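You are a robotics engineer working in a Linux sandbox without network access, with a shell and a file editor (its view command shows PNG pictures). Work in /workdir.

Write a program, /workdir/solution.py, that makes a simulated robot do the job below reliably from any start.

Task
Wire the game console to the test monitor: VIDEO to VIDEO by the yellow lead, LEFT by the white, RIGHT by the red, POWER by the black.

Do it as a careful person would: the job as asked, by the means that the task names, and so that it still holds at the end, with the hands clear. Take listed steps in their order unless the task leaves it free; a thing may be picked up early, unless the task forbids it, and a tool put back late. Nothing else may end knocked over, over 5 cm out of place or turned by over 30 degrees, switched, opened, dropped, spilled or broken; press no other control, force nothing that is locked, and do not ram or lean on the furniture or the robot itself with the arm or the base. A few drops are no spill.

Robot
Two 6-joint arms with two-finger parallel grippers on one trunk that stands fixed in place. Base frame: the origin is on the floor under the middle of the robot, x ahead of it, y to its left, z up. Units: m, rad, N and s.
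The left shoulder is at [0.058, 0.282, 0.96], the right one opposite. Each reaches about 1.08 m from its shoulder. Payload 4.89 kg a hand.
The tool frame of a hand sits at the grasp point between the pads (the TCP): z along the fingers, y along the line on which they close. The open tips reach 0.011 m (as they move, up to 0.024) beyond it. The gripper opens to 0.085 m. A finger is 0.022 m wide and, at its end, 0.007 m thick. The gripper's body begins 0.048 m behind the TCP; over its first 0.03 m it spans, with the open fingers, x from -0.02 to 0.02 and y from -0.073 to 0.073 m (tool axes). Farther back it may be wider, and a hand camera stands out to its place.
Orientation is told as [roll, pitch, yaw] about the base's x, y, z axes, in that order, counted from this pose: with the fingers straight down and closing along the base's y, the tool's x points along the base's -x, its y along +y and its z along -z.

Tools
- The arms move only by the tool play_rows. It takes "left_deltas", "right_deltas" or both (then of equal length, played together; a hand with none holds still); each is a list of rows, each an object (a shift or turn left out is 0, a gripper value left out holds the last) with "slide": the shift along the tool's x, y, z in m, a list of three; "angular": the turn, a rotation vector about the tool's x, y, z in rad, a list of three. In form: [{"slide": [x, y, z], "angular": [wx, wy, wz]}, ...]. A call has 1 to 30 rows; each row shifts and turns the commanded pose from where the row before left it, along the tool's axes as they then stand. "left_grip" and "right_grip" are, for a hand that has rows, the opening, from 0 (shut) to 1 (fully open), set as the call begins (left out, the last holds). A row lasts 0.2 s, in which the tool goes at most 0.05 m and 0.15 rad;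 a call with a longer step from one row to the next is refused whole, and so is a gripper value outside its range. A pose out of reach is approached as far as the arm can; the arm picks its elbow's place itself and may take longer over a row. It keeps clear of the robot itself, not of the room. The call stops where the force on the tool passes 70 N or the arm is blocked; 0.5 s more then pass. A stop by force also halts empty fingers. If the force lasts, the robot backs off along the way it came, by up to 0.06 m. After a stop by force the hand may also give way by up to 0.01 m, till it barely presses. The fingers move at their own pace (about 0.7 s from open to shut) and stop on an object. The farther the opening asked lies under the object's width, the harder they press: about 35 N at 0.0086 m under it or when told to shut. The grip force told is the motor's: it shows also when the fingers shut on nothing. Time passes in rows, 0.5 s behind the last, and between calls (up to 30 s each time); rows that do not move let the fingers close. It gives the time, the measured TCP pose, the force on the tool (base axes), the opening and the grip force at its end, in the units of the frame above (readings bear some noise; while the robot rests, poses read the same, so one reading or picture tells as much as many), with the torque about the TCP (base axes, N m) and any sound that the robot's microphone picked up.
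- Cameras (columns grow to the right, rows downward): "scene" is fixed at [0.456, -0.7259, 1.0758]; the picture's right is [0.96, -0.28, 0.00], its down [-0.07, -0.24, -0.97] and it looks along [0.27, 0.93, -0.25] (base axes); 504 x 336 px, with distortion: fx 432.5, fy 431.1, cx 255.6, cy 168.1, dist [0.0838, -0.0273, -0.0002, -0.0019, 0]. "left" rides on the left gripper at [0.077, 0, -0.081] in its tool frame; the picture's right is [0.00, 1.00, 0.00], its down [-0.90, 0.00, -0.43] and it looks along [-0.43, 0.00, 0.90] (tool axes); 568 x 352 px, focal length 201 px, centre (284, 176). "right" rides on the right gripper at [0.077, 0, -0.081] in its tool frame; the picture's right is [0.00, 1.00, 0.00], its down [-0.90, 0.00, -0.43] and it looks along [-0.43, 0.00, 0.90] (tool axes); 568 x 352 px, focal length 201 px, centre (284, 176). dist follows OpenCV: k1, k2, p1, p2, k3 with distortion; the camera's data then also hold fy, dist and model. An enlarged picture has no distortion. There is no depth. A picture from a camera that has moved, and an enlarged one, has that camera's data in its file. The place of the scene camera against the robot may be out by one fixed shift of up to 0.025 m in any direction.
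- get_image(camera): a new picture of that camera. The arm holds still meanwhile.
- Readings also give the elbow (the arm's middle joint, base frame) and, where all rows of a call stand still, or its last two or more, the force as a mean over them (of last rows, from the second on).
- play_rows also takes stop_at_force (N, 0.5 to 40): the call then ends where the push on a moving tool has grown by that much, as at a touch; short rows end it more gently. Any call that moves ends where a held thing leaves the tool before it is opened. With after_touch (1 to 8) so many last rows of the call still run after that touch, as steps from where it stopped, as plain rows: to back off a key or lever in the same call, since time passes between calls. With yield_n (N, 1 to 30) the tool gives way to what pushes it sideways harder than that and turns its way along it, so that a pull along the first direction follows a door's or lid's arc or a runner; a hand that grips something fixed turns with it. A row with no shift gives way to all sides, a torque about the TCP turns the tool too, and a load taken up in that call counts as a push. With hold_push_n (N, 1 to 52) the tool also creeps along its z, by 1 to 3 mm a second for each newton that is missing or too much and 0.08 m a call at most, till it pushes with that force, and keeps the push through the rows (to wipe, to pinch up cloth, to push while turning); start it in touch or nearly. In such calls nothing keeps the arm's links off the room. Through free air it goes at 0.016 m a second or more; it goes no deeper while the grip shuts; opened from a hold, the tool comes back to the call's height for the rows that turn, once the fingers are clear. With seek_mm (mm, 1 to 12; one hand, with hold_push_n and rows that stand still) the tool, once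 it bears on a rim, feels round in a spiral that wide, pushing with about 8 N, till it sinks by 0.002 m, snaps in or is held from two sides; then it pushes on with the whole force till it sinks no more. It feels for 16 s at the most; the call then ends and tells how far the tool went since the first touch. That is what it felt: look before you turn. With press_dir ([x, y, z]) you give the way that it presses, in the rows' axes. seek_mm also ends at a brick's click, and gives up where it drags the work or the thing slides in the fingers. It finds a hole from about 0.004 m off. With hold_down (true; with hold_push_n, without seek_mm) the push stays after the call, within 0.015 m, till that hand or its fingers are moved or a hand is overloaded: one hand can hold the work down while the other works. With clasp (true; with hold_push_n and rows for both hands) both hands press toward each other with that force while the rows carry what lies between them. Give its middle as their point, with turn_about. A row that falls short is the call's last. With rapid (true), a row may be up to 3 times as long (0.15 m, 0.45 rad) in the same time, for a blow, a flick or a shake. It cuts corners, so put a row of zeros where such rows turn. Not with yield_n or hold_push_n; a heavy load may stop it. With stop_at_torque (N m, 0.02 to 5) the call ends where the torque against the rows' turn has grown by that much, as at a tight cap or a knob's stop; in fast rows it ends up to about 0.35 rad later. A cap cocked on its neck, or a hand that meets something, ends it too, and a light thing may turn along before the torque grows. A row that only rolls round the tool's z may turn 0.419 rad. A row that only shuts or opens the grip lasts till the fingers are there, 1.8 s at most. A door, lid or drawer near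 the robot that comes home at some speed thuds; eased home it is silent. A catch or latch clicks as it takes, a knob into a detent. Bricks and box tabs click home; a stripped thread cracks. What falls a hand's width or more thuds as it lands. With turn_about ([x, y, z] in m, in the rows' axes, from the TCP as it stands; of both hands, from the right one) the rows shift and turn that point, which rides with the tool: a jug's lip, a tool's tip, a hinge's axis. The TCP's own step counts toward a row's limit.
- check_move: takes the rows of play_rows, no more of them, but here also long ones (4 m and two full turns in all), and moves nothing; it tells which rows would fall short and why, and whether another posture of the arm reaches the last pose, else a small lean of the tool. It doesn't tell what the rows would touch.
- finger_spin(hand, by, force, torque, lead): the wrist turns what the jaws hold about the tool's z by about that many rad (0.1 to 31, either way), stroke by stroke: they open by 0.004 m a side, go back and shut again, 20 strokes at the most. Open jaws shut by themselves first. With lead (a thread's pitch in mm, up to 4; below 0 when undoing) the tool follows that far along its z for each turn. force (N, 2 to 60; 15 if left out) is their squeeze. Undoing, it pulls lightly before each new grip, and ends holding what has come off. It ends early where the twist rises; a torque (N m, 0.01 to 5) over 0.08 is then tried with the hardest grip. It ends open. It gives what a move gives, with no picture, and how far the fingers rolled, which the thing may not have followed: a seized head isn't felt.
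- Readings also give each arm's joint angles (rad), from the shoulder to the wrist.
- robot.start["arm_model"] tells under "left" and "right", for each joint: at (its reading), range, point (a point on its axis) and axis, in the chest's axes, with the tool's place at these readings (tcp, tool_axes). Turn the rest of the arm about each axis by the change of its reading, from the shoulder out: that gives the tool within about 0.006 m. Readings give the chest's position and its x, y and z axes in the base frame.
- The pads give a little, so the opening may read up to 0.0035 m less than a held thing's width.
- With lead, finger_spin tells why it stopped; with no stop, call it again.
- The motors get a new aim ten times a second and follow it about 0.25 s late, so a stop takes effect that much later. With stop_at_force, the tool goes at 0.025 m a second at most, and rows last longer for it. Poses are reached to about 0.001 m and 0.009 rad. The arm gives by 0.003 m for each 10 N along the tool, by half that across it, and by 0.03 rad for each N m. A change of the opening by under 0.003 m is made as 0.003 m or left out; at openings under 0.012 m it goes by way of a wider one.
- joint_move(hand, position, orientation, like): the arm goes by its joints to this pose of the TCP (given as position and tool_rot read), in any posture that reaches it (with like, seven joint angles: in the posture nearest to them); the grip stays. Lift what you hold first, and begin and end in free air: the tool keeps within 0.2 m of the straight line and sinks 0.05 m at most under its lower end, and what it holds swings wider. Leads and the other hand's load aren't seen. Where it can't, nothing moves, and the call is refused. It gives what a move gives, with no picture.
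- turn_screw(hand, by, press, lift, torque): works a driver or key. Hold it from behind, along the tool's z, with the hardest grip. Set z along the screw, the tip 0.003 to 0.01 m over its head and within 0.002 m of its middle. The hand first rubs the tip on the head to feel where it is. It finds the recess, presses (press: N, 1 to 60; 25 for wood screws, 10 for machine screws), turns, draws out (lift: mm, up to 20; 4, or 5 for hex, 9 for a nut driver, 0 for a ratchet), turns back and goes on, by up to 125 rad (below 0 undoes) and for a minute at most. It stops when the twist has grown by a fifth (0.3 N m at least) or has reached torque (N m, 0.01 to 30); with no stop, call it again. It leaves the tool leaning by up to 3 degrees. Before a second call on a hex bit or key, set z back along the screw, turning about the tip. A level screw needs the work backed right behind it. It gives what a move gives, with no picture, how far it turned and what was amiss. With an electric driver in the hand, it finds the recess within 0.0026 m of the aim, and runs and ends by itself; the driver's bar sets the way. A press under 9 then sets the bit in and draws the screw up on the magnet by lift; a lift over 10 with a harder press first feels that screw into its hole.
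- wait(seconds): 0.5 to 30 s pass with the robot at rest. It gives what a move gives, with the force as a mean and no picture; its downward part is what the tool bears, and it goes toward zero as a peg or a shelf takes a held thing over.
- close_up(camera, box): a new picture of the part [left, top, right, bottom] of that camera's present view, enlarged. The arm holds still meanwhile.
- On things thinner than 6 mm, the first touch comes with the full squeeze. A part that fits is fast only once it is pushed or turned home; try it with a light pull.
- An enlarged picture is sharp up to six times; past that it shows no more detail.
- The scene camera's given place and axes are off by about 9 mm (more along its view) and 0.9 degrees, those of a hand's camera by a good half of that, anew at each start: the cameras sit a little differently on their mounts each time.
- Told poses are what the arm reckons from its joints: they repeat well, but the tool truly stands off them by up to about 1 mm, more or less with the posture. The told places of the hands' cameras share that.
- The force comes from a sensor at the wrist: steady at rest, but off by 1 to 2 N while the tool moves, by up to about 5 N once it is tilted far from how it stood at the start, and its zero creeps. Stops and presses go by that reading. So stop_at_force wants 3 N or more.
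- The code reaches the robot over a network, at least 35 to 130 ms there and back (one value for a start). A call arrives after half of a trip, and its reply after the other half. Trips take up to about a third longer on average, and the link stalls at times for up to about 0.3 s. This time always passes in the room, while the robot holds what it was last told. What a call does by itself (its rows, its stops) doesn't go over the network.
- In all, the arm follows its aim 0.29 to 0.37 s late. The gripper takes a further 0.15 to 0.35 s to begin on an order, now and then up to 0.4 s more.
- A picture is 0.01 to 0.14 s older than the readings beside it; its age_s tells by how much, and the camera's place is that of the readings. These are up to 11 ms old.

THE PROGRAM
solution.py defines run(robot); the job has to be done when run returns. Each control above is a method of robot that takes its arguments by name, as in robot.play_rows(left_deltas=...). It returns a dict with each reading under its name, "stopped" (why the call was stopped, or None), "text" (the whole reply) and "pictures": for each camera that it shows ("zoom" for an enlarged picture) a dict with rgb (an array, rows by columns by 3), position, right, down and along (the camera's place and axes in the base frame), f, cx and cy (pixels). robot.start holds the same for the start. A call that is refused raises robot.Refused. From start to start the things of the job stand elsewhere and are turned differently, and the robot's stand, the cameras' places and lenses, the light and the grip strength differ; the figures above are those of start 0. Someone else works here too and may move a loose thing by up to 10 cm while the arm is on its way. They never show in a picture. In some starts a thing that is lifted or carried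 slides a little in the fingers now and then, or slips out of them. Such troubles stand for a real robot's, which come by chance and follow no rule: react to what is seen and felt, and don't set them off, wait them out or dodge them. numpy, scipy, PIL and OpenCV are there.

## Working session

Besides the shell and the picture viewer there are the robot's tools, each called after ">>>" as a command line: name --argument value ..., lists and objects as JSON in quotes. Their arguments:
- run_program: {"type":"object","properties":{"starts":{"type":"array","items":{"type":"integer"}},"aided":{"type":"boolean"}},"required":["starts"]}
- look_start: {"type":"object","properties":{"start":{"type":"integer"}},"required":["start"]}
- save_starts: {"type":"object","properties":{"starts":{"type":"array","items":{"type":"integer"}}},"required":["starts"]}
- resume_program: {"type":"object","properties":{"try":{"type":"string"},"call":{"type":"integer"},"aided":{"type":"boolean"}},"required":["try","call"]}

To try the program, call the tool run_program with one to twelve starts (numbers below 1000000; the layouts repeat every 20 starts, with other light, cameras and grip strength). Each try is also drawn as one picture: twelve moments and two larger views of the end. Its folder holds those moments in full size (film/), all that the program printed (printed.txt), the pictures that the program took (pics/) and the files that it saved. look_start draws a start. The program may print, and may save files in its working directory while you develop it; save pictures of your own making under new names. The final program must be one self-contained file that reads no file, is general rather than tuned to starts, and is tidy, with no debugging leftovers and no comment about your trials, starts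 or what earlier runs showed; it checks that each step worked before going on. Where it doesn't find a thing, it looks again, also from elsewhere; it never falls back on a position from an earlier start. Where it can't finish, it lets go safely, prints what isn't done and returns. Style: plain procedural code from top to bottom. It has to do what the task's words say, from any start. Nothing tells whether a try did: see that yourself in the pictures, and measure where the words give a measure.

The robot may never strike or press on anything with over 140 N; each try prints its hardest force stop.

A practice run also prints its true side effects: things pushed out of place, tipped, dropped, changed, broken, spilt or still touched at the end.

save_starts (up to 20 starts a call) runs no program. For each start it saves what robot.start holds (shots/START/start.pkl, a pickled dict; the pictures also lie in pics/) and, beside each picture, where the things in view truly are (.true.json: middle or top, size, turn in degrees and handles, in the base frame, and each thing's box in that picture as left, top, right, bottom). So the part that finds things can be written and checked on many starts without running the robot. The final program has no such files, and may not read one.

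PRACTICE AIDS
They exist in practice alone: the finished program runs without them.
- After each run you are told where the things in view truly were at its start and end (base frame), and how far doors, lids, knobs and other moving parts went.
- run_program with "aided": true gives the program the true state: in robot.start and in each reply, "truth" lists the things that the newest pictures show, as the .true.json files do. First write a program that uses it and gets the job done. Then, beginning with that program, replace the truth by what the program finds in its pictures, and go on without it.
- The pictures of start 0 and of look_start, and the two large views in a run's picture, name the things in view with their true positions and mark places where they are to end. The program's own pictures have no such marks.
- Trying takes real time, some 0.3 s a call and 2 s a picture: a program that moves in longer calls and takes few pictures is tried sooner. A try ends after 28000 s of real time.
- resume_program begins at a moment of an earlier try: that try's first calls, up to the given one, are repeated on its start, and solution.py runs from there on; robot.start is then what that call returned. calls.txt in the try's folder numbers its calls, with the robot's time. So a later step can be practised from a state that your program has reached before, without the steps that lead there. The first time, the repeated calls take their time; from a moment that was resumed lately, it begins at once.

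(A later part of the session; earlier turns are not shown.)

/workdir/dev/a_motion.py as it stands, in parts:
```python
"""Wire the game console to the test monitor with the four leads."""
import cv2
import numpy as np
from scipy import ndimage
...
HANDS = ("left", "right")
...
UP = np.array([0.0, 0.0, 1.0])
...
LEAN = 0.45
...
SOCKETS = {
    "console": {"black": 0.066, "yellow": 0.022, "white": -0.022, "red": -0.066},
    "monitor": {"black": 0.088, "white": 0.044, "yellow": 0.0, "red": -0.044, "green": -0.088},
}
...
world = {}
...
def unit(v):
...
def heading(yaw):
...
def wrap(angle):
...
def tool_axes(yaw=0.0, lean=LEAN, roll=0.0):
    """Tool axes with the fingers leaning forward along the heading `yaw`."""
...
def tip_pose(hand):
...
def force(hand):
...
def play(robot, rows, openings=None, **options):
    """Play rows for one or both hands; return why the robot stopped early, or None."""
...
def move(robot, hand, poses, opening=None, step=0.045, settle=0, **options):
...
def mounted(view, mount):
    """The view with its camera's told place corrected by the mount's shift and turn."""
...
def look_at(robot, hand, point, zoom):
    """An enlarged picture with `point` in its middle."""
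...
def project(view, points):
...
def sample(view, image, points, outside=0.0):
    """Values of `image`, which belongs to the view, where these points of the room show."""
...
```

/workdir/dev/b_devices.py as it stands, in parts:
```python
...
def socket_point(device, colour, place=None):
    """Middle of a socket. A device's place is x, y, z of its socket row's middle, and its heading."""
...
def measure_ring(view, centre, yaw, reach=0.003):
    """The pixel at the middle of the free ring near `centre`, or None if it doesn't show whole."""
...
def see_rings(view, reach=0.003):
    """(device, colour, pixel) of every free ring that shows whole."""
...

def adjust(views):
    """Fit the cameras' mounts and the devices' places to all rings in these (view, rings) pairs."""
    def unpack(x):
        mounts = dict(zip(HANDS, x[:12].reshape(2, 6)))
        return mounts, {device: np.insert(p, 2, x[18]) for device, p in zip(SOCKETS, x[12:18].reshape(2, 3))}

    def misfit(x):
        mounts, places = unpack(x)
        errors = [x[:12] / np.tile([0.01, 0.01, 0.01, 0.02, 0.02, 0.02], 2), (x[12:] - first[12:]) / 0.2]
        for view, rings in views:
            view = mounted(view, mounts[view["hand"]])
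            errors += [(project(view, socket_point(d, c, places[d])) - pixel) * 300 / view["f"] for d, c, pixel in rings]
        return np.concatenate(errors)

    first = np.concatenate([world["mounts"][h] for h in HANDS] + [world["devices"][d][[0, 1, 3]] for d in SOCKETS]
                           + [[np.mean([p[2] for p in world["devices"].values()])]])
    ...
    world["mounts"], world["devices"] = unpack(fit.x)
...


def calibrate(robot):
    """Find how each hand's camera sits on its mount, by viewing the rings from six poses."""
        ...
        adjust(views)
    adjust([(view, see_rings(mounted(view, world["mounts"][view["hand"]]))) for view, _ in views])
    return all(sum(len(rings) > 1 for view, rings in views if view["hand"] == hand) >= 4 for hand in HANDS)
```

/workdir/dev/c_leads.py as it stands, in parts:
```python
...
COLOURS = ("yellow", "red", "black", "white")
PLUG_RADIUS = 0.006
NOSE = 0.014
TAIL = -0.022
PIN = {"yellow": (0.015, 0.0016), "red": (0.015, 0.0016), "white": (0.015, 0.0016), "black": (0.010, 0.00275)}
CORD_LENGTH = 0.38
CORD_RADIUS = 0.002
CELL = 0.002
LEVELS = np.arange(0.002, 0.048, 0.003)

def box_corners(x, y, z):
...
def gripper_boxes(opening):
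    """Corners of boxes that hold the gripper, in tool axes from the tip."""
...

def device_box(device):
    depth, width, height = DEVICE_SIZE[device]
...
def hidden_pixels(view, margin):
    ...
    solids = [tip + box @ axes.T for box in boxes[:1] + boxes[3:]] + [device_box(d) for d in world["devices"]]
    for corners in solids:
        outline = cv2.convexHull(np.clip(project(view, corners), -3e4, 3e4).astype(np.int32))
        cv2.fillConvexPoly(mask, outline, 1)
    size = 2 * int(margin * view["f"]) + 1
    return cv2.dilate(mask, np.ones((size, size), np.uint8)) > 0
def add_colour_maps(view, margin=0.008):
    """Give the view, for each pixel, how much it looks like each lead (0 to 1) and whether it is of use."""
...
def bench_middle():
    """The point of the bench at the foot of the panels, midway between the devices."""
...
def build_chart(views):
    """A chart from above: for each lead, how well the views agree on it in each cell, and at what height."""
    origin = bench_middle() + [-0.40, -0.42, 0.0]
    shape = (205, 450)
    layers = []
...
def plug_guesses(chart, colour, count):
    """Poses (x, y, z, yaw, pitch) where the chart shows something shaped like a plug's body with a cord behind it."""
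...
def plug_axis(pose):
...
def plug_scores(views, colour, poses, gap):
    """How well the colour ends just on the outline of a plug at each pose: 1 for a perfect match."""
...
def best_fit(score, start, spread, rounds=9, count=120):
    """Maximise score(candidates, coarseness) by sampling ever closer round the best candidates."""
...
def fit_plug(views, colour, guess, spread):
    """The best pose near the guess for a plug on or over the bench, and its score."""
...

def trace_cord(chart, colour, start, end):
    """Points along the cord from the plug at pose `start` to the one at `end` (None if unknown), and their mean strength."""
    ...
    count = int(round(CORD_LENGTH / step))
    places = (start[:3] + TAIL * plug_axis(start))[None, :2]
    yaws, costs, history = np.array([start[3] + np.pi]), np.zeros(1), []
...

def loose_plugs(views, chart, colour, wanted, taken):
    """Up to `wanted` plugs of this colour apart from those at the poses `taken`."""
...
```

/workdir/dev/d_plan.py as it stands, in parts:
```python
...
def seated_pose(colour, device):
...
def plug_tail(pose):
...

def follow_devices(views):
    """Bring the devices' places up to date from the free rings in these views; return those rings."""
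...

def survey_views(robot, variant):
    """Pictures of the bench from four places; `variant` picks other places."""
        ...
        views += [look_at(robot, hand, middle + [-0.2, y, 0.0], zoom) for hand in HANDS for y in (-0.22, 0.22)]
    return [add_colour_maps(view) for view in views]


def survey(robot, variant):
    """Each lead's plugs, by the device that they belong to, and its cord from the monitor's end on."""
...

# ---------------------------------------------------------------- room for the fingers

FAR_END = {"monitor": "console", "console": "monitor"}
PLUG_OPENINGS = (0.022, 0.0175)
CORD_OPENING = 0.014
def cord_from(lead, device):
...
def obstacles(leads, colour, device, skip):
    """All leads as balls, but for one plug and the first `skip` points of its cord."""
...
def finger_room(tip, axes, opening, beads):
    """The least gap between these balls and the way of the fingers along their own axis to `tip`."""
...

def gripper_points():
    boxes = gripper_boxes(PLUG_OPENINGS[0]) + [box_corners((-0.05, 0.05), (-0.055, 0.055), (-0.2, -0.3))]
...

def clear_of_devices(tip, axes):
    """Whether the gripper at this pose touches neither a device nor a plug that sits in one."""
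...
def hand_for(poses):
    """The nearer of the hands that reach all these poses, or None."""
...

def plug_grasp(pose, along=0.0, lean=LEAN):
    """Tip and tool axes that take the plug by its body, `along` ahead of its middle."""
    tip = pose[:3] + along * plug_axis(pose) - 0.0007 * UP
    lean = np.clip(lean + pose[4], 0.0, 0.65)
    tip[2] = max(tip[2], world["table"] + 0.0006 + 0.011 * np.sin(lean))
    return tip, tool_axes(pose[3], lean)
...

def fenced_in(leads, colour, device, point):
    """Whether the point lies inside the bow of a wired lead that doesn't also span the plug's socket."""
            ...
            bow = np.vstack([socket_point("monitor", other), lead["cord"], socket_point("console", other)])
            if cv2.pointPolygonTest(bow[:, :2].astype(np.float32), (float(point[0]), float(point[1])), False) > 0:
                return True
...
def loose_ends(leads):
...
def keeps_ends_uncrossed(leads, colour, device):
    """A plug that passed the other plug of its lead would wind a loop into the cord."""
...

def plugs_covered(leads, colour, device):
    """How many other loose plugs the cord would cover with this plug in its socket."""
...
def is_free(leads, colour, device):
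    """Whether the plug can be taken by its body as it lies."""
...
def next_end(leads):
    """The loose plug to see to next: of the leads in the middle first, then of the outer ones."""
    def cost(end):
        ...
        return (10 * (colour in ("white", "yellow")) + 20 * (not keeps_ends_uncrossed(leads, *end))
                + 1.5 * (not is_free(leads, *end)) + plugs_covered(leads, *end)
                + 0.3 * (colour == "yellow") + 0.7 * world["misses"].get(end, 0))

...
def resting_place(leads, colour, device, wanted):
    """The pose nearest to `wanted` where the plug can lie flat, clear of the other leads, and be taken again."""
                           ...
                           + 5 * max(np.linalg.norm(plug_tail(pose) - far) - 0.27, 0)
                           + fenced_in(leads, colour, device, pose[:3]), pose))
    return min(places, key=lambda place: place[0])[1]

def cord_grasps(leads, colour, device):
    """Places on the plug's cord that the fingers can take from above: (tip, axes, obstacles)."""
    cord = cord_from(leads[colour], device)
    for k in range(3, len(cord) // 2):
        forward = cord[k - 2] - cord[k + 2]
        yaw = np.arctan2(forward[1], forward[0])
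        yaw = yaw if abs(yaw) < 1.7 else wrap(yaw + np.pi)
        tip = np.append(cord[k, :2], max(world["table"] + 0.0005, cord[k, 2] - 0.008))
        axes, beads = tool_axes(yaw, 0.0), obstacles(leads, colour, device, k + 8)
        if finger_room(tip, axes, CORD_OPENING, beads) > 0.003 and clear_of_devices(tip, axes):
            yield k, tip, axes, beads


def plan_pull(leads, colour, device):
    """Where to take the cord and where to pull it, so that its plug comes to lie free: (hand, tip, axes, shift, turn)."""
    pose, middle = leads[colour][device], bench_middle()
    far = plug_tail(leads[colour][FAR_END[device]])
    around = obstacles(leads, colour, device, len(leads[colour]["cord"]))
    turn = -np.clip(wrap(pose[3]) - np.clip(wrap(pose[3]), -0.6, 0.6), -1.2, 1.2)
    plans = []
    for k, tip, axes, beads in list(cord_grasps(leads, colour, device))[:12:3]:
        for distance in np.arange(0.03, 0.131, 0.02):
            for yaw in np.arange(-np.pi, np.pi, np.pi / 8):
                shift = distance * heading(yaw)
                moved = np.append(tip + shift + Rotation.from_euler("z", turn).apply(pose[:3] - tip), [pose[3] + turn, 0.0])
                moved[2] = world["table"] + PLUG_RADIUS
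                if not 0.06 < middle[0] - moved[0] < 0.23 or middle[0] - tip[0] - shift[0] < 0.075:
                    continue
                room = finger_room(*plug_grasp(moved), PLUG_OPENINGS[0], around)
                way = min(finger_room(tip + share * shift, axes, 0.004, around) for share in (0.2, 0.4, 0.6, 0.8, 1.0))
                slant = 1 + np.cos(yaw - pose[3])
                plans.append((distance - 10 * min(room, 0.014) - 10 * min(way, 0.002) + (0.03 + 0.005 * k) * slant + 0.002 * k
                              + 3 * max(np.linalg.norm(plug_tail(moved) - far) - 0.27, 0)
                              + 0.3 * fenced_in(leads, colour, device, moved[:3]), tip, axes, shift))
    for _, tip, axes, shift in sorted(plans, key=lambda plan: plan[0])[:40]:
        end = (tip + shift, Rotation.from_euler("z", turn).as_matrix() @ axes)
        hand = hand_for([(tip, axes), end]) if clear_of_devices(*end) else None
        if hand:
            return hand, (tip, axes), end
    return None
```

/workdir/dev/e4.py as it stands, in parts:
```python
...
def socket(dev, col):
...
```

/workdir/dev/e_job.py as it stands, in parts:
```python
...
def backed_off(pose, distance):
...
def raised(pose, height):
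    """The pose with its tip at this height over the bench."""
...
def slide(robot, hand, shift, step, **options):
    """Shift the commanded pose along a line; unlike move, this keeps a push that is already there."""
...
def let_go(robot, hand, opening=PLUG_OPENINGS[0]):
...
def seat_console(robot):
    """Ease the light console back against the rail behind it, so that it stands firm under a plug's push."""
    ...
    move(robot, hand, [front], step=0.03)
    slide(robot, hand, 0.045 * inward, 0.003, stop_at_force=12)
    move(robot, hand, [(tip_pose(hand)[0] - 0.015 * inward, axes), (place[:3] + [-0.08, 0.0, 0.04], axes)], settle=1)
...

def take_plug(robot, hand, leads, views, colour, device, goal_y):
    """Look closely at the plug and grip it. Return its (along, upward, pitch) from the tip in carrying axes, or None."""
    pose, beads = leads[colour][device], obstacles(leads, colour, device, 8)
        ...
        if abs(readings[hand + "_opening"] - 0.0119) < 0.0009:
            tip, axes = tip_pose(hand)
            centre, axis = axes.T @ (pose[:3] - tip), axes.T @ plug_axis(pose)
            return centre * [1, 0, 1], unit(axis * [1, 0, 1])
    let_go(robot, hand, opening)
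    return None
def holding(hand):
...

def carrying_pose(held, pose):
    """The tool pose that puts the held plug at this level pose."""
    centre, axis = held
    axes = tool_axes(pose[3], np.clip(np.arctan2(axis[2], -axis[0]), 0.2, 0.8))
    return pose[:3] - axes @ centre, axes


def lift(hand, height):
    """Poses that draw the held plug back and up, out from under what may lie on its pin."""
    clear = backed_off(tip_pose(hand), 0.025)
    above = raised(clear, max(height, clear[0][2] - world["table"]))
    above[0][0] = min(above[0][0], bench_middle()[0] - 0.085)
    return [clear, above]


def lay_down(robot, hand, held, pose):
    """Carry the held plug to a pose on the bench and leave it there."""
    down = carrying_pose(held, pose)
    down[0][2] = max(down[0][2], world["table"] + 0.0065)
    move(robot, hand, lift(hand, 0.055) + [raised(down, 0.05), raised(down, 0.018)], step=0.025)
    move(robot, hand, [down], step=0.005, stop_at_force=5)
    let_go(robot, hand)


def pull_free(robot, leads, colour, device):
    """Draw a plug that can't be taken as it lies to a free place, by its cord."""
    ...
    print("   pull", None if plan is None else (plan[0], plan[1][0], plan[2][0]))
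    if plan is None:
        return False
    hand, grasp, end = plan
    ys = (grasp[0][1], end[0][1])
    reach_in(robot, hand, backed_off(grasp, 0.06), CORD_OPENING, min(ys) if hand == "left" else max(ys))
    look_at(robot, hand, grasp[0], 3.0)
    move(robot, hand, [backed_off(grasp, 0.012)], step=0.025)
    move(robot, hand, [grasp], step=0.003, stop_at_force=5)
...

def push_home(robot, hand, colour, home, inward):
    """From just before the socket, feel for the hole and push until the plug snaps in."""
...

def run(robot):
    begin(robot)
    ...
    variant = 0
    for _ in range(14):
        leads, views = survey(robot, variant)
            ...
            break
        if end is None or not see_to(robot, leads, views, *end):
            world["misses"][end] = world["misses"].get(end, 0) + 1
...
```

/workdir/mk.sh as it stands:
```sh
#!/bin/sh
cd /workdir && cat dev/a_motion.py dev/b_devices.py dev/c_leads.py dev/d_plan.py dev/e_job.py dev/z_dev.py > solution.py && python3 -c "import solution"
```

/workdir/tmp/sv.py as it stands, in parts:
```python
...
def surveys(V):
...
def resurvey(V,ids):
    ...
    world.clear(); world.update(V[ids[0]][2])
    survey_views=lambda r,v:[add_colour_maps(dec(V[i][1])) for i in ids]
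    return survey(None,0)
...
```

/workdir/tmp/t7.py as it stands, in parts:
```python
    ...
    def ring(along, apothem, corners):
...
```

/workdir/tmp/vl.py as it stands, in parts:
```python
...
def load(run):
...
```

```bash
cd /workdir && python3 - <<'E'
def sub(p,*pairs):
    s=open(p).read()
    for a,b in pairs:
        if isinstance(a,tuple):
            i=s.index(a[0]); j=s.index(a[1],i) if a[1] else len(s); s=s[:i]+b+s[j:]
        else:
            assert s.count(a)==1,(p,a,s.count(a)); s=s.replace(a,b)
    open(p,'w').write(s)
open('tmp/ed.py','w').write('''def sub(p,*pairs):
    s=open(p).read()
    for a,b in pairs:
        if isinstance(a,tuple):
            i=s.index(a[0]); j=s.index(a[1],i) if a[1] else len(s); s=s[:i]+b+s[j:]
        else:
            assert s.count(a)==1,(p,a,s.count(a)); s=s.replace(a,b)
    open(p,'w').write(s)
''')
sub('dev/a_motion.py',('import cv2\n','from itertools import combinations\n\nimport cv2\n'))
sub('dev/b_devices.py',
('def adjust(views):\n    """Fit the cameras\' mounts and the devices\' places to all rings in these (view, rings) pairs."""',
'''def see_seam(robot, hand):
    """(view, point, column): the dark seam between the shut fingers, where it truly is and where it shows."""
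    tip, axes = tip_pose(hand)
    view = look_at(robot, hand, tip, 5.0)
    across, along = np.meshgrid(np.arange(-0.0055, 0.0056, 0.0001), np.linspace(-0.02, -0.004, 17))
    points = tip + np.stack([np.full_like(across, 0.011), across, along], -1) @ axes.T
    profile = ndimage.gaussian_filter1d(sample(view, view["rgb"], points).mean((0, 2)), 7, mode="nearest")
    darkest = 15 + profile[15:-15].argmin()
    return view, points[8, 55], project(view, points[8, darkest])[0]


def adjust(views, seams=()):
    """Fit the cameras' mounts and the devices' places to these (view, rings) pairs and finger seams."""'''),
('''        return np.concatenate(errors)

    first''','''        for view, point, column in seams:
            errors.append((project(mounted(view, mounts[view["hand"]]), point)[:1] - column) * 1500 / view["f"])
        return np.concatenate(errors)

    first'''),
('''    adjust([(view, see_rings(mounted(view, world["mounts"][view["hand"]]))) for view, _ in views])
''','''    play(robot, {hand: [{}] * 3 for hand in HANDS}, {hand: 0.0 for hand in HANDS})
    adjust([(view, see_rings(mounted(view, world["mounts"][view["hand"]]))) for view, _ in views],
           [see_seam(robot, hand) for hand in HANDS])
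'''),
('''def calibrate(robot):''','''def find_again(device, views):
    """Search the surroundings for a device that has been moved, by the colours of its rings or seated plugs."""
    place, layout = world["devices"][device], SOCKETS[device]
    middles = place[:3] + np.stack(np.broadcast_arrays(*np.ogrid[-0.12:0.12:0.004, -0.12:0.12:0.003], 0.0), -1)
    offsets = [layout["red"], layout["yellow"], layout["white"], layout["white"] - 0.022, layout["white"] + 0.022]
    images, best = [cv2.GaussianBlur(view["rgb"], (0, 0), view["f"] / 100) + 8.0 for view in views], (0.0, place)
    for yaw in place[3] + np.arange(-0.45, 0.46, 0.05):
        points = middles + np.outer(offsets, heading(yaw + np.pi / 2))[:, None, None]
        match = 0.0
        for view, image in zip(views, images):
            red, yellow, white, *beside = sample(view, image, points, 8.0)
            signs = [red[..., 0] / red[..., 1] - 1.2, yellow[..., 1] / yellow[..., 2] - 1.1,
                     white[..., 2] / np.maximum(*beside)[..., 1] - 1.1]
            match = match + np.prod(np.clip(signs, 0, 1), axis=0)
        if match.max() > best[0]:
            best = (match.max(), np.append(middles.reshape(-1, 3)[match.argmax()], yaw))
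    return best[1]


def follow_device(device, views):
    """Bring the device's place up to date from its free rings in these views. Return whether any was seen."""
    def rings_at(place, reach):
        found = [(view, colour, measure_ring(view, socket_point(device, colour, place), place[3], reach))
                 for view in views for colour in SOCKETS[device] if (colour, device) not in world["home"]]
        return [ring for ring in found if ring[2] is not None]

    def misfit(change):
        moved = place + np.insert(change, 2, 0.0)
        return np.concatenate([change / [0.02, 0.02, 0.05]] + [
            (project(view, socket_point(device, colour, moved)) - pixel) * 300 / view["f"] for view, colour, pixel in rings])

    place = world["devices"][device]
    rings = rings_at(place, 0.003)
    if not rings and any((colour, device) not in world["home"] for colour in SOCKETS[device]):
        place = find_again(device, views)
        rings = rings_at(place, 0.005)
    if rings:
        change = least_squares(misfit, np.zeros(3), loss="soft_l1", x_scale=0.01).x
        world["devices"][device] = place + np.insert(change, 2, 0.0)
    return bool(rings)


def calibrate(robot):'''))
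sub('dev/c_leads.py',
('''def device_box(device):''','''def filled(corners):
    """Points spread through the solid with these corners."""
    share = np.linspace(0, 1, 9)[:, None, None, None]
    return np.unique((share * corners[:, None] + (1 - share) * corners).reshape(-1, 3).round(4), axis=0)


def device_box(device):'''),
('''    for corners in solids:
        outline = cv2.convexHull(np.clip(project(view, corners), -3e4, 3e4).astype(np.int32))
        cv2.fillConvexPoly(mask, outline, 1)
''','''    for points in map(filled, solids):
        ahead = points[(points - view["position"]) @ view["axes"][:, 2] > 0.02]
        if len(ahead):
            cv2.fillConvexPoly(mask, cv2.convexHull(project(view, ahead).astype(np.int32)), 1)
'''),
(('def trace_cord(','    places = (start'),'''def trace_cord(chart, colour, start, end, length=CORD_LENGTH):
    """Points along the cord from the plug at pose `start` to the one at `end` (or None), and their mean strength."""
    step, width = CORD_STEP, 400
    count = int(round(length / step))
'''),
('CORD_RADIUS = 0.002\n','CORD_RADIUS = 0.002\nCORD_STEP = 0.005\n'),
('shape = (205, 450)','shape = (205, 470)'),('[-0.40, -0.42, 0.0]','[-0.40, -0.45, 0.0]'),
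(('def loose_plugs(',None),'''def find_lead(views, chart, colour, seated):
    """The lead's plugs by the device that they belong to and its cord from the monitor's end on, or None."""
    wanted, fits = 2 - len(seated), []
    for guess in plug_guesses(chart, colour, 8) if wanted else []:
        known = list(seated.values()) + [pose for pose, score in fits if score > 0.65]
        apart = all(np.linalg.norm(guess[:3] - pose[:3]) > 0.02 for pose in known)
        if len(known) < 2 and apart and trace_cord(chart, colour, guess, None, 0.07)[1] > 0.4:
            fits.append(fit_plug(views, colour, guess, [0.002, 0.002, 0.003, 0.15, 0.12]))
    options = combinations([fit for fit in fits if fit[1] > 0.25], wanted)
    best = (0.0, None)
    for option in sorted(options, key=lambda option: -sum(score for _, score in option))[:6]:
        plugs = sorted((pose for pose, _ in option), key=lambda pose: pose[1])
        lead = dict(zip([device for device in ("monitor", "console") if device not in seated], plugs), **seated)
        lead["cord"], strength = trace_cord(chart, colour, lead["monitor"], lead["console"])
        merit = strength + min([score for _, score in option], default=1.0)
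        if merit > max(best[0], 0.8) and np.linalg.norm(lead["monitor"][:3] - lead["console"][:3]) > 0.011:
            best = (merit, lead)
    return best[1]


def held_edges():
    """Edges that a held plug shows to its hand's camera: pairs of (along, aside, upward) points."""
    def rim(along, apothem, corners):
        angles = np.pi / 8 + np.pi / 4 * np.array(corners)
        points = [(along, apothem * 1.082 * np.cos(a), apothem * 1.082 * np.sin(a)) for a in angles]
        return list(zip(points, points[1:]))

    edges = 2 * rim(NOSE, 0.006, range(4)) + rim(-0.0143, 0.0051, range(4)) + rim(-0.023, 0.003, range(4))
    edges += rim(TAIL, 0.0028, (4, 5)) + rim(TAIL, 0.0028, (6, 7))
    for side in (-1, 1):
        edges += [((-0.017, side * 0.0037, 0), (TAIL, side * 0.0026, 0)),
                  ((-0.006, side * 0.0025, 0.006), (0.012, side * 0.0025, 0.006))]
    return np.array(edges)


def plug_frame(lean):
    """The along, aside and upward directions, in tool axes, of a plug that is level when the tool leans so far."""
    c, s, zero = np.cos(lean), np.sin(lean), np.zeros_like(lean)
    return np.moveaxis(np.array([[-c, zero, s], [zero, zero + 1, zero], [-s, zero, -c]]), (0, 1), (-2, -1))


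def fit_held(view, guess, slack):
    """How the plug sits in the fingers (along, aside, upward from the tip, and pitch), and how well that fits."""
    logs = np.log(view["rgb"] + 20.0)
    slopes = [[sigma / 8 * cv2.Sobel(cv2.GaussianBlur(logs, (0, 0), sigma), -1, *way) for way in ((1, 0), (0, 1))]
              for sigma in (1.3, 3.0)]
    (tip, axes), edges, share = view["tool"], held_edges(), np.linspace(0.15, 0.85, 5)[:, None]

    def score(seats, coarse):
        local = (seats[:, :3] @ plug_frame(LEAN))[:, None, None] + edges @ plug_frame(LEAN - seats[:, 3])[:, None]
        ends = tip + local @ axes.T
        way = unit(np.diff(project(view, ends), axis=2)[:, :, 0])
        points = ends[:, :, :1] * (1 - share) + ends[:, :, 1:] * share
        dx, dy = (sample(view, slope, points).mean(2) for slope in slopes[coarse > 0.6])
        contrast = np.linalg.norm(dx * way[..., 1:] - dy * way[..., :1], axis=-1)
        return (contrast / (contrast + 0.05)).mean(1) - 0.01 * ((seats[:, 0] - guess[0]) / slack) ** 2

    fits = [best_fit(score, guess, np.array([slack / 2, 0.0005, 0.001, 0.04]) * k, 12, 300) for k in (1, 3)]
    return max(fits, key=lambda fit: fit[1])


'''))
sub('dev/d_plan.py',
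(('def follow_devices(','def survey_views'),''),
('    return [add_colour_maps(view) for view in views]\n','    return views\n'),
(('def survey(robot','# ---------------------------------------------------------------- room'),'''def still_seated(views, colour, device):
    """Whether the pictures agree that the plug sits home: its ring doesn't show free, nor the plug further out."""
    pose = seated_pose(colour, device)
    if sum(measure_ring(view, socket_point(device, colour), pose[3]) is not None for view in views) > 1:
        return False
    gaps = np.arange(-0.002, 0.0141, 0.001)
    scores = plug_scores(views, colour, pose - np.outer(gaps, np.append(heading(pose[3]), [0, 0])), 0.0012)
    print("      seat", colour, device, round(gaps[scores.argmax()], 3), round(scores.max(), 2), round(scores[gaps < 0.0025].max(), 2))
    return scores.max() < scores[gaps < 0.0025].max() + 0.08


def survey(robot, variant):
    """The leads that show in new pictures, by their colours, and those pictures."""
    views = survey_views(robot, variant)
    for device in SOCKETS:
        follow_device(device, views)
    views = [add_colour_maps(view) for view in views]
    world["home"] = {socket for socket in world["home"] if still_seated(views, *socket)}
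    chart = build_chart(views)
    leads = {}
    for colour in COLOURS:
        seated = {device: seated_pose(colour, device) for device in SOCKETS if (colour, device) in world["home"]}
        leads[colour] = find_lead(views, chart, colour, seated)
    return {colour: lead for colour, lead in leads.items() if lead}, views


'''),
(('def gripper_points():','def clear_of_devices'),'''WRIST_BOX = box_corners((-0.05, 0.05), (-0.055, 0.055), (-0.2, -0.3))
GRIPPER_POINTS = np.vstack([filled(box) for box in gripper_boxes(PLUG_OPENINGS[0]) + [WRIST_BOX]])


'''),
('''    lean = np.clip(lean + pose[4], 0.0, 0.65)
''','''    lean = np.clip(LEAN + pose[4] + 0.4 * min(abs(pose[4]), 0.15), 0.0, 0.65)
'''),('def plug_grasp(pose, along=0.0, lean=LEAN):','def plug_grasp(pose, along=0.0):'),
('def fenced_in(leads, colour, device, point):','def fenced_in(leads, colour, device, point, margin=0.0):'),
('(float(point[0]), float(point[1])), False) > 0:','(float(point[0]), float(point[1])), True) > -margin:'),
('''def plugs_covered(''','''def drags_other_plug(leads, colour, device):
    far = leads[colour][FAR_END[device]]
    span = np.linalg.norm(plug_tail(seated_pose(colour, device)) - plug_tail(far))
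    return (colour, FAR_END[device]) not in world["home"] and span > 0.29


def plugs_covered('''),
('''                + 1.5 * (not is_free(leads, *end)) + plugs_covered(leads, *end)
''','''                + 5 * (drags_other_plug(leads, *end) and keeps_ends_uncrossed(leads, colour, FAR_END[device]))
                + 1.5 * (not is_free(leads, *end)) + plugs_covered(leads, *end)
'''),
('''                           + fenced_in(leads, colour, device, pose[:3]), pose))''','''                           + fenced_in(leads, colour, device, pose[:3], 0.02), pose))'''),
(('def cord_grasps(',None),'''def cord_grasps(leads, colour, device):
    """The best few places to take the plug's cord from above: (cost, cord left beyond it, tip, axes)."""
    cord, grasps = cord_from(leads[colour], device), []
    for k in range(3, len(cord) - 15):
        forward = cord[k - 2] - cord[k + 2]
        yaw = np.arctan2(forward[1], forward[0])
        axes = tool_axes(yaw if abs(yaw) < 1.7 else wrap(yaw + np.pi), 0.0)
        tip = np.append(cord[k, :2], max(world["table"] + 0.0005, cord[k, 2] - 0.007))
        room = finger_room(tip, axes, CORD_OPENING, obstacles(leads, colour, device, k + 8))
        if room > -0.003 and clear_of_devices(tip, axes) and tip[0] > bench_middle()[0] - 0.275:
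            grasps.append((0.002 * k + 25 * max(0.005 - room, 0), k, tip, axes))
    chosen = []
    for grasp in sorted(grasps, key=lambda grasp: grasp[0]):
        if len(chosen) < 5 and all(abs(grasp[1] - other[1]) > 3 for other in chosen):
            chosen.append(grasp)
    return [(cost, (len(cord) - k) * CORD_STEP, tip, axes) for cost, k, tip, axes in chosen]


def plan_pull(leads, colour, device):
    """(hand, grasp, end): where to take the cord and where to pull it, so that its plug comes to lie free."""
    lead, panel = leads[colour], bench_middle()[0]
    pose, far = lead[device], plug_tail(lead[FAR_END[device]])
    anchored = (colour, FAR_END[device]) in world["home"]
    around = obstacles(leads, colour, device, len(lead["cord"]))
    yaw = wrap(pose[3])
    plans = []
    for cost, rest, tip, axes in cord_grasps(leads, colour, device):
        for turn in np.unique(np.clip([0.0, -0.5, 0.5, -yaw], -1.2, 1.2)):
            spin = Rotation.from_euler("z", turn).as_matrix()
            for distance in np.arange(0.03, 0.131, 0.02):
                for way in np.arange(-np.pi, np.pi, np.pi / 8):
                    end = tip + distance * heading(way)
                    moved = np.append(end + spin @ (pose[:3] - tip), [yaw + turn, 0.0])
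                    moved[2] = world["table"] + PLUG_RADIUS
                    taut = np.linalg.norm(end - far) > max(0.8 * rest, np.linalg.norm(tip - far))
                    if not 0.06 < panel - moved[0] < 0.23 or panel - end[0] < 0.075 or anchored and taut:
                        continue
                    room = finger_room(*plug_grasp(moved), PLUG_OPENINGS[0], around)
                    path = min(finger_room(tip + share * (end - tip), axes, 0.004, around) for share in (0.25, 0.5, 0.75, 1))
                    slant = (1 + np.cos(way - yaw)) * (0.02 + 0.3 * (CORD_LENGTH - rest))
                    overhang = max(panel - lead["cord"][:, 0].min() + tip[0] - end[0] - 0.3, 0) * (not anchored)
                    total = (cost + distance + slant + 1.5 * overhang - 10 * min(room, 0.016) - 10 * min(path, 0.002)
                             + 0.04 * abs(turn) + 0.2 * max(abs(yaw + turn) - 0.9, 0)
                             + 0.3 * fenced_in(leads, colour, device, moved[:3], 0.025))
                    plans.append((total, (tip, axes), (end, spin @ axes)))
    for _, grasp, end in sorted(plans, key=lambda plan: plan[0])[:60]:
        hand = hand_for([grasp, end]) if clear_of_devices(*end) else None
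        if hand:
            return hand, grasp, end
    return None


'''))
sub('dev/e_job.py',
(('    slide(robot, hand, 0.045 * inward','def take_plug'),'''    slide(robot, hand, 0.09 * inward, 0.003, stop_at_force=24)
    touch = tip_pose(hand)[0]
    move(robot, hand, [(touch - 0.015 * inward, axes), (touch + [-0.08, 0.0, 0.04], axes)], settle=1)
    follow_device("console", [look_at(robot, hand, touch + 0.008 * inward, 2.0)])
    world["seat"] = world["devices"]["console"].copy()
    print("seated", place, world["seat"], touch)


'''),
('Return its (along, upward, pitch) from the tip in carrying axes, or None.','Return how it sits in the fingers, or None.'),
('''            tip, axes = tip_pose(hand)
            centre, axis = axes.T @ (pose[:3] - tip), axes.T @ plug_axis(pose)
            return centre * [1, 0, 1], unit(axis * [1, 0, 1])
''','''            tip, axes = tip_pose(hand)
            centre, axis = np.array([pose[:3] - tip, plug_axis(pose)]) @ axes @ plug_frame(LEAN).T
            return np.array([centre[0], 0.0, centre[2], np.arctan2(axis[2], axis[0])])
'''),
(('def carrying_pose(','def lay_down'),'''def carrying_pose(held, pose):
    """The tool pose that puts the held plug's pin where it would be at this level pose."""
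    axes = tool_axes(pose[3], np.clip(LEAN - held[3], 0.38, 0.7))
    pin = held[:3] @ plug_frame(LEAN) + 0.026 * plug_frame(LEAN - held[3])[0]
    return pose[:3] + 0.026 * heading(pose[3]) - axes @ pin, axes


def lift(hand, height):
    """Poses that draw the held plug back, out of a socket or from under a cord on its pin, and then up."""
    tip, axes = tip_pose(hand)
    in_socket = tip[0] > bench_middle()[0] - 0.035 and tip[2] > world["table"] + 0.025
    clear = (tip - [0.025, 0.0, 0.0], axes) if in_socket else backed_off((tip, axes), 0.025)
    above = raised(clear, max(height, clear[0][2] - world["table"]))
    above[0][0] = min(above[0][0], bench_middle()[0] - 0.075)
    return [clear, above]


'''),
('''    look_at(robot, hand, grasp[0], 3.0)
''','''    close = add_colour_maps(look_at(robot, hand, grasp[0], 3.5), 0.002)
    across = grasp[0] + 0.002 * UP + np.outer(np.linspace(-0.006, 0.006, 25), grasp[1][:, 1])
    print("   cord seen", sample(close, close[colour], across[None]).round(1))
    if sample(close, close[colour], across[None]).max() < 0.2:
        return False
'''),
('''    if plan is None:
        return False
    hand, grasp''','''    if plan is None:
        return False
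    hand, grasp'''),
(('def push_home(','def run('),'''def push_home(robot, hand, home, inward):
    """Push the held plug toward its socket until it snaps in or is stopped. Return whether it snapped."""
    world["sounds"] = ""
    for limit in (18, 18, 23):
        short = (home - tip_pose(hand)[0]) @ inward
        stopped = slide(robot, hand, max(short + 0.004, 0.004) * inward, 0.0015, stop_at_force=limit)
        short = (home - tip_pose(hand)[0]) @ inward
        print("   push short", round(short, 4), force(hand), world["sounds"], bool(stopped))
        if "snap" in world["sounds"] or stopped and short > 0.0085 or not holding(hand):
            break
    return "snap" in world["sounds"] and "pop" not in world["sounds"]


def plug_in(robot, hand, held, colour, device):
    """Carry the held plug to its socket and push it home. Return whether that worked; the hand still holds it."""
    seat = seated_pose(colour, device)
    tip, axes = carrying_pose(held, seat)
    trailing = heading(seat[3] + (np.pi / 2 if device == "monitor" else -np.pi / 2))
    lookout = raised((tip - 0.055 * heading(seat[3]) + 0.04 * trailing, axes), 0.078)
    if move(robot, hand, lift(hand, 0.06) + [lookout], step=0.025, settle=1) or not holding(hand):
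        return False
    before = socket_point(device, colour)
    print("   rings", follow_device(device, [look_at(robot, hand, socket_point(device, colour), 3.0)]), socket_point(device, colour) - before)
    seat, pin, slack = seated_pose(colour, device), PIN[colour][0], 0.002
    inward, across = heading(seat[3]), heading(seat[3] + np.pi / 2)
    for aside, above in ((0, 0), (0, 0), (0, 1), (0, -1), (1, 0), (-1, 0), (0, 2), (0, -2)):
        for _ in range(3):
            fitted, fit = fit_held(look_at(robot, hand, tip_pose(hand)[0], 5.0), held, slack)
            print("   held", held * [1e3, 1e3, 1e3, 57.3], fitted * [1e3, 1e3, 1e3, 57.3], round(fit, 2))
            held[:] = fitted if fit > 0.5 else held
            home, axes = carrying_pose(held, seat)
            home += 0.001 * (aside * across + above * UP)
            front = home - (pin + 0.005) * inward
            error = front - tip_pose(hand)[0]
            if not holding(hand) or abs(LEAN - held[3] - 0.54) > 0.22:
                return False
            if np.linalg.norm(error - (error @ inward) * inward) < 0.0005:
                break
            move(robot, hand, [(front - 0.004 * inward, axes), (front, axes)], step=0.02, settle=1)
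        print("   front error", tip_pose(hand)[0] - front)
        if push_home(robot, hand, home, inward):
            slide(robot, hand, min(force(hand) @ inward + 2.0, 0.0) / 3000 * inward, 0.005)
            return True
        ahead = (home - tip_pose(hand)[0]) @ inward - pin + 0.0007
        if abs(ahead) < 0.005:
            held[[0, 2]] += ahead * np.array([1.0, -0.5])
            slack = 0.0007
        slide(robot, hand, front - tip_pose(hand)[0] + min(force(hand) @ inward, 0.0) / 3000 * inward, 0.005)
    return False


def see_to(robot, leads, views, colour, device):
    """One step toward getting this plug into its socket. Return whether the step worked."""
    pose, misses = leads[colour][device], world["misses"].get((colour, device), 0)
    if not is_free(leads, colour, device) and misses % 4 < 3 or misses % 4 == 2:
        return pull_free(robot, leads, colour, device) and misses % 4 != 2
    seat, onward = seated_pose(colour, device), 1.0 if device == "console" else -1.0
    halfway = socket_point(FAR_END[device], colour) + [-0.21, 0.11 * onward, 0.0]
    rest = resting_place(leads, colour, device, np.append(halfway, 0.5 * onward))
    hand = hand_for([plug_grasp(pose), plug_grasp(seat)])
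    relay = hand is None or drags_other_plug(leads, colour, device) and onward * (rest[1] - pose[1]) > 0.04
    if relay:
        hand = hand_for([plug_grasp(pose), plug_grasp(rest)])
    print("  ", "relay" if relay else "direct", hand, pose, rest)
    held = take_plug(robot, hand, leads, views, colour, device, (rest if relay else seat)[1]) if hand else None
    if held is None:
        return False
    if not relay and plug_in(robot, hand, held, colour, device):
        world["home"].add((colour, device))
    elif holding(hand):
        lay_down(robot, hand, held, rest if relay else resting_place(leads, colour, device, seat - [0.19, 0, 0, 0, 0]))
    let_go(robot, hand)
    return relay or (colour, device) in world["home"]


'''),
('''    move(robot, hand, [down], step=0.005, stop_at_force=5)
    let_go(robot, hand)
''','''    move(robot, hand, [down], step=0.005, stop_at_force=5)
'''),
('"""Carry the held plug to a pose on the bench and leave it there."""','"""Carry the held plug to a pose on the bench."""'),
('for _ in range(14):','for _ in range(22):'),
('''        if end is None or not see_to''','''        if np.linalg.norm((world["devices"]["console"] - world["seat"]) * [1, 0, 0, 0.1]) > 0.004:
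            seat_console(robot)
        elif end is None or not see_to'''))
E
sed -i 's/survey_views=lambda r,v:\[add_colour_maps(dec(V\[i\]\[1\])) for i in ids\]/survey_views=lambda r,v:[dec(V[i][1]) for i in ids]/' tmp/sv.py
./mk.sh && cat > tmp/t8.py <<'E'
import sys; sys.path.insert(0,'tmp')
from sv import *
import sv
for run,ks in (('runs/008_start6',(0,4,6,9,11,12,13)),('runs/008_start3',(8,9,10))):
    V=load(run); S=surveys(V)
    for k in ks:
        t=time.time(); leads,views=resurvey(V,S[k]); t1=time.time(); e=next_end(leads)
        print(run,k,list(leads),[(c,d[0],leads[c][d][:2].round(2).tolist(),bool(is_free(leads,c,d))) for c,d in loose_ends(leads)],e,round(t1-t,1))
        if e and not is_free(leads,*e):
            p=plan_pull(leads,*e); print('   ',p and (p[0],p[1][0],p[2][0],np.arctan2(*(-p[2][1].T@p[1][1])[[1,0],0]*-1)),round(time.time()-t1,1))
    for d in SOCKETS:
        true=world['devices'][d].copy(); world['devices'][d]=true+[-0.04,0.06,0,0.1]; t=time.time(); print(d,find_again(d,views)-true,time.time()-t); world['devices'][d]=true
E
python3 tmp/t8.py 2>&1 | cut -c1-330
```

```text
runs/008_start6 0 ['yellow', 'red', 'black', 'white'] [('yellow', 'c', [0.65, -0.08], True), ('yellow', 'm', [0.6, -0.13], True), ('red', 'c', [0.62, 0.04], True), ('red', 'm', [0.64, -0.03], True), ('black', 'c', [0.6, 0.15], True), ('black', 'm', [0.6, 0.08], True), ('white', 'c', [0.63, 0.3], True), ('white', 'm', [0.6, 0.25]
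      seat black console 0.003 0.49 0.49
      seat black monitor 0.001 0.84 0.84
      seat red monitor 0.004 0.71 0.66
      seat red console 0.001 0.8 0.8
runs/008_start6 4 ['yellow', 'red', 'black', 'white'] [('yellow', 'c', [0.65, -0.08], False), ('yellow', 'm', [0.6, -0.13], True), ('white', 'c', [0.63, 0.3], True), ('white', 'm', [0.6, 0.25], False)] ('white', 'monitor') 5.8
    ('left', array([0.561 , 0.2655, 0.7408]), array([0.5333, 0.277 , 0.7408]), np.float64(0.4980368012736425)) 1.0
      seat black console 0.002 0.53 0.53
      seat black monitor 0.0 0.85 0.85
      seat red monitor 0.006 0.53 0.51
      seat red console 0.003 0.78 0.73
runs/008_start6 6 ['yellow', 'red', 'black', 'white'] [('yellow', 'c', [0.59, -0.03], False), ('yellow', 'm', [0.53, -0.09], True), ('white', 'c', [0.63, 0.3], True), ('white', 'm', [0.6, 0.25], False)] ('yellow', 'console') 2.8
    ('right', array([0.5059, 0.0077, 0.7408]), array([ 0.5326, -0.057 ,  0.7408]), np.float64(-0.5000000000000001)) 1.2
      seat black console 0.002 0.37 0.37
      seat black monitor 0.0 0.72 0.72
      seat red monitor 0.004 0.7 0.66
      seat red console 0.001 0.81 0.81
runs/008_start6 9 ['yellow', 'red', 'black', 'white'] [('yellow', 'c', [0.48, 0.06], True), ('yellow', 'm', [0.52, -0.08], True), ('white', 'c', [0.63, 0.3], True), ('white', 'm', [0.6, 0.25], False)] ('yellow', 'monitor') 2.6
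      seat black console 0.001 0.41 0.41
      seat black monitor 0.002 0.77 0.77
      seat white console 0.003 0.49 0.49
      seat yellow monitor 0.003 0.74 0.74
      seat red monitor 0.004 0.66 0.63
      seat red console 0.001 0.83 0.83
runs/008_start6 11 ['yellow', 'red', 'black', 'white'] [('yellow', 'c', [0.49, 0.08], True), ('white', 'm', [0.61, 0.24], False)] ('yellow', 'console') 2.6
      seat black console 0.002 0.31 0.31
      seat black monitor 0.0 0.76 0.76
      seat white console 0.003 0.45 0.45
      seat yellow monitor 0.003 0.76 0.68
      seat red monitor 0.004 0.69 0.67
      seat yellow console 0.006 0.39 0.38
      seat red console 0.0 0.67 0.67
runs/008_start6 12 ['yellow', 'red', 'black', 'white'] [('yellow', 'm', [0.68, -0.03], True), ('white', 'm', [0.61, 0.24], False)] ('yellow', 'monitor') 3.9
      seat black console 0.006 0.25 0.22
      seat black monitor 0.002 0.75 0.75
      seat yellow monitor 0.004 0.81 0.72
      seat red monitor 0.004 0.75 0.72
      seat yellow console 0.006 0.39 0.36
      seat red console 0.0 0.56 0.56
runs/008_start6 13 ['yellow', 'red', 'black', 'white'] [('yellow', 'm', [0.67, -0.04], True), ('white', 'c', [0.52, 0.18], False), ('white', 'm', [0.61, 0.16], False)] ('yellow', 'monitor') 3.5
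console [-0.008  0.     0.     0.05 ] 0.44832563400268555
monitor [-0.012  0.     0.    -0.15 ] 0.35378098487854004
      seat white monitor 0.001 0.58 0.58
      seat black console 0.0 0.62 0.62
      seat black monitor 0.001 0.64 0.64
      seat white console 0.002 0.55 0.55
      seat red monitor 0.003 0.61 0.6
      seat red console 0.001 0.69 0.69
runs/008_start3 8 ['yellow', 'red', 'black', 'white'] [('yellow', 'c', [0.63, -0.02], True), ('yellow', 'm', [0.77, -0.25], True)] ('yellow', 'monitor') 1.9
      seat white monitor 0.001 0.55 0.55
      seat black console 0.001 0.4 0.4
      seat black monitor 0.0 0.67 0.67
      seat white console 0.006 0.37 0.35
      seat red monitor 0.003 0.65 0.63
      seat yellow console 0.004 0.48 0.45
      seat red console 0.002 0.58 0.58
runs/008_start3 9 ['yellow', 'red', 'black', 'white'] [('yellow', 'm', [0.73, -0.1], False)] ('yellow', 'monitor') 1.7
    ('left', array([0.7285, 0.1533, 0.7506]), array([0.74  , 0.181 , 0.7506]), np.float64(-0.5000000000000001)) 0.3
      seat white monitor 0.001 0.43 0.43
      seat black console 0.002 0.44 0.44
      seat black monitor 0.001 0.69 0.69
      seat white console 0.004 0.37 0.34
      seat yellow monitor 0.003 0.63 0.62
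      seat red monitor 0.002 0.61 0.61
      seat yellow console 0.005 0.41 0.38
      seat red console 0.002 0.53 0.53
runs/008_start3 10 ['yellow', 'red', 'black', 'white'] [] None 1.9
console [-0.024  0.     0.    -0.05 ] 0.41045212745666504
monitor [-0.016 -0.003  0.    -0.3  ] 0.36304426193237305
```

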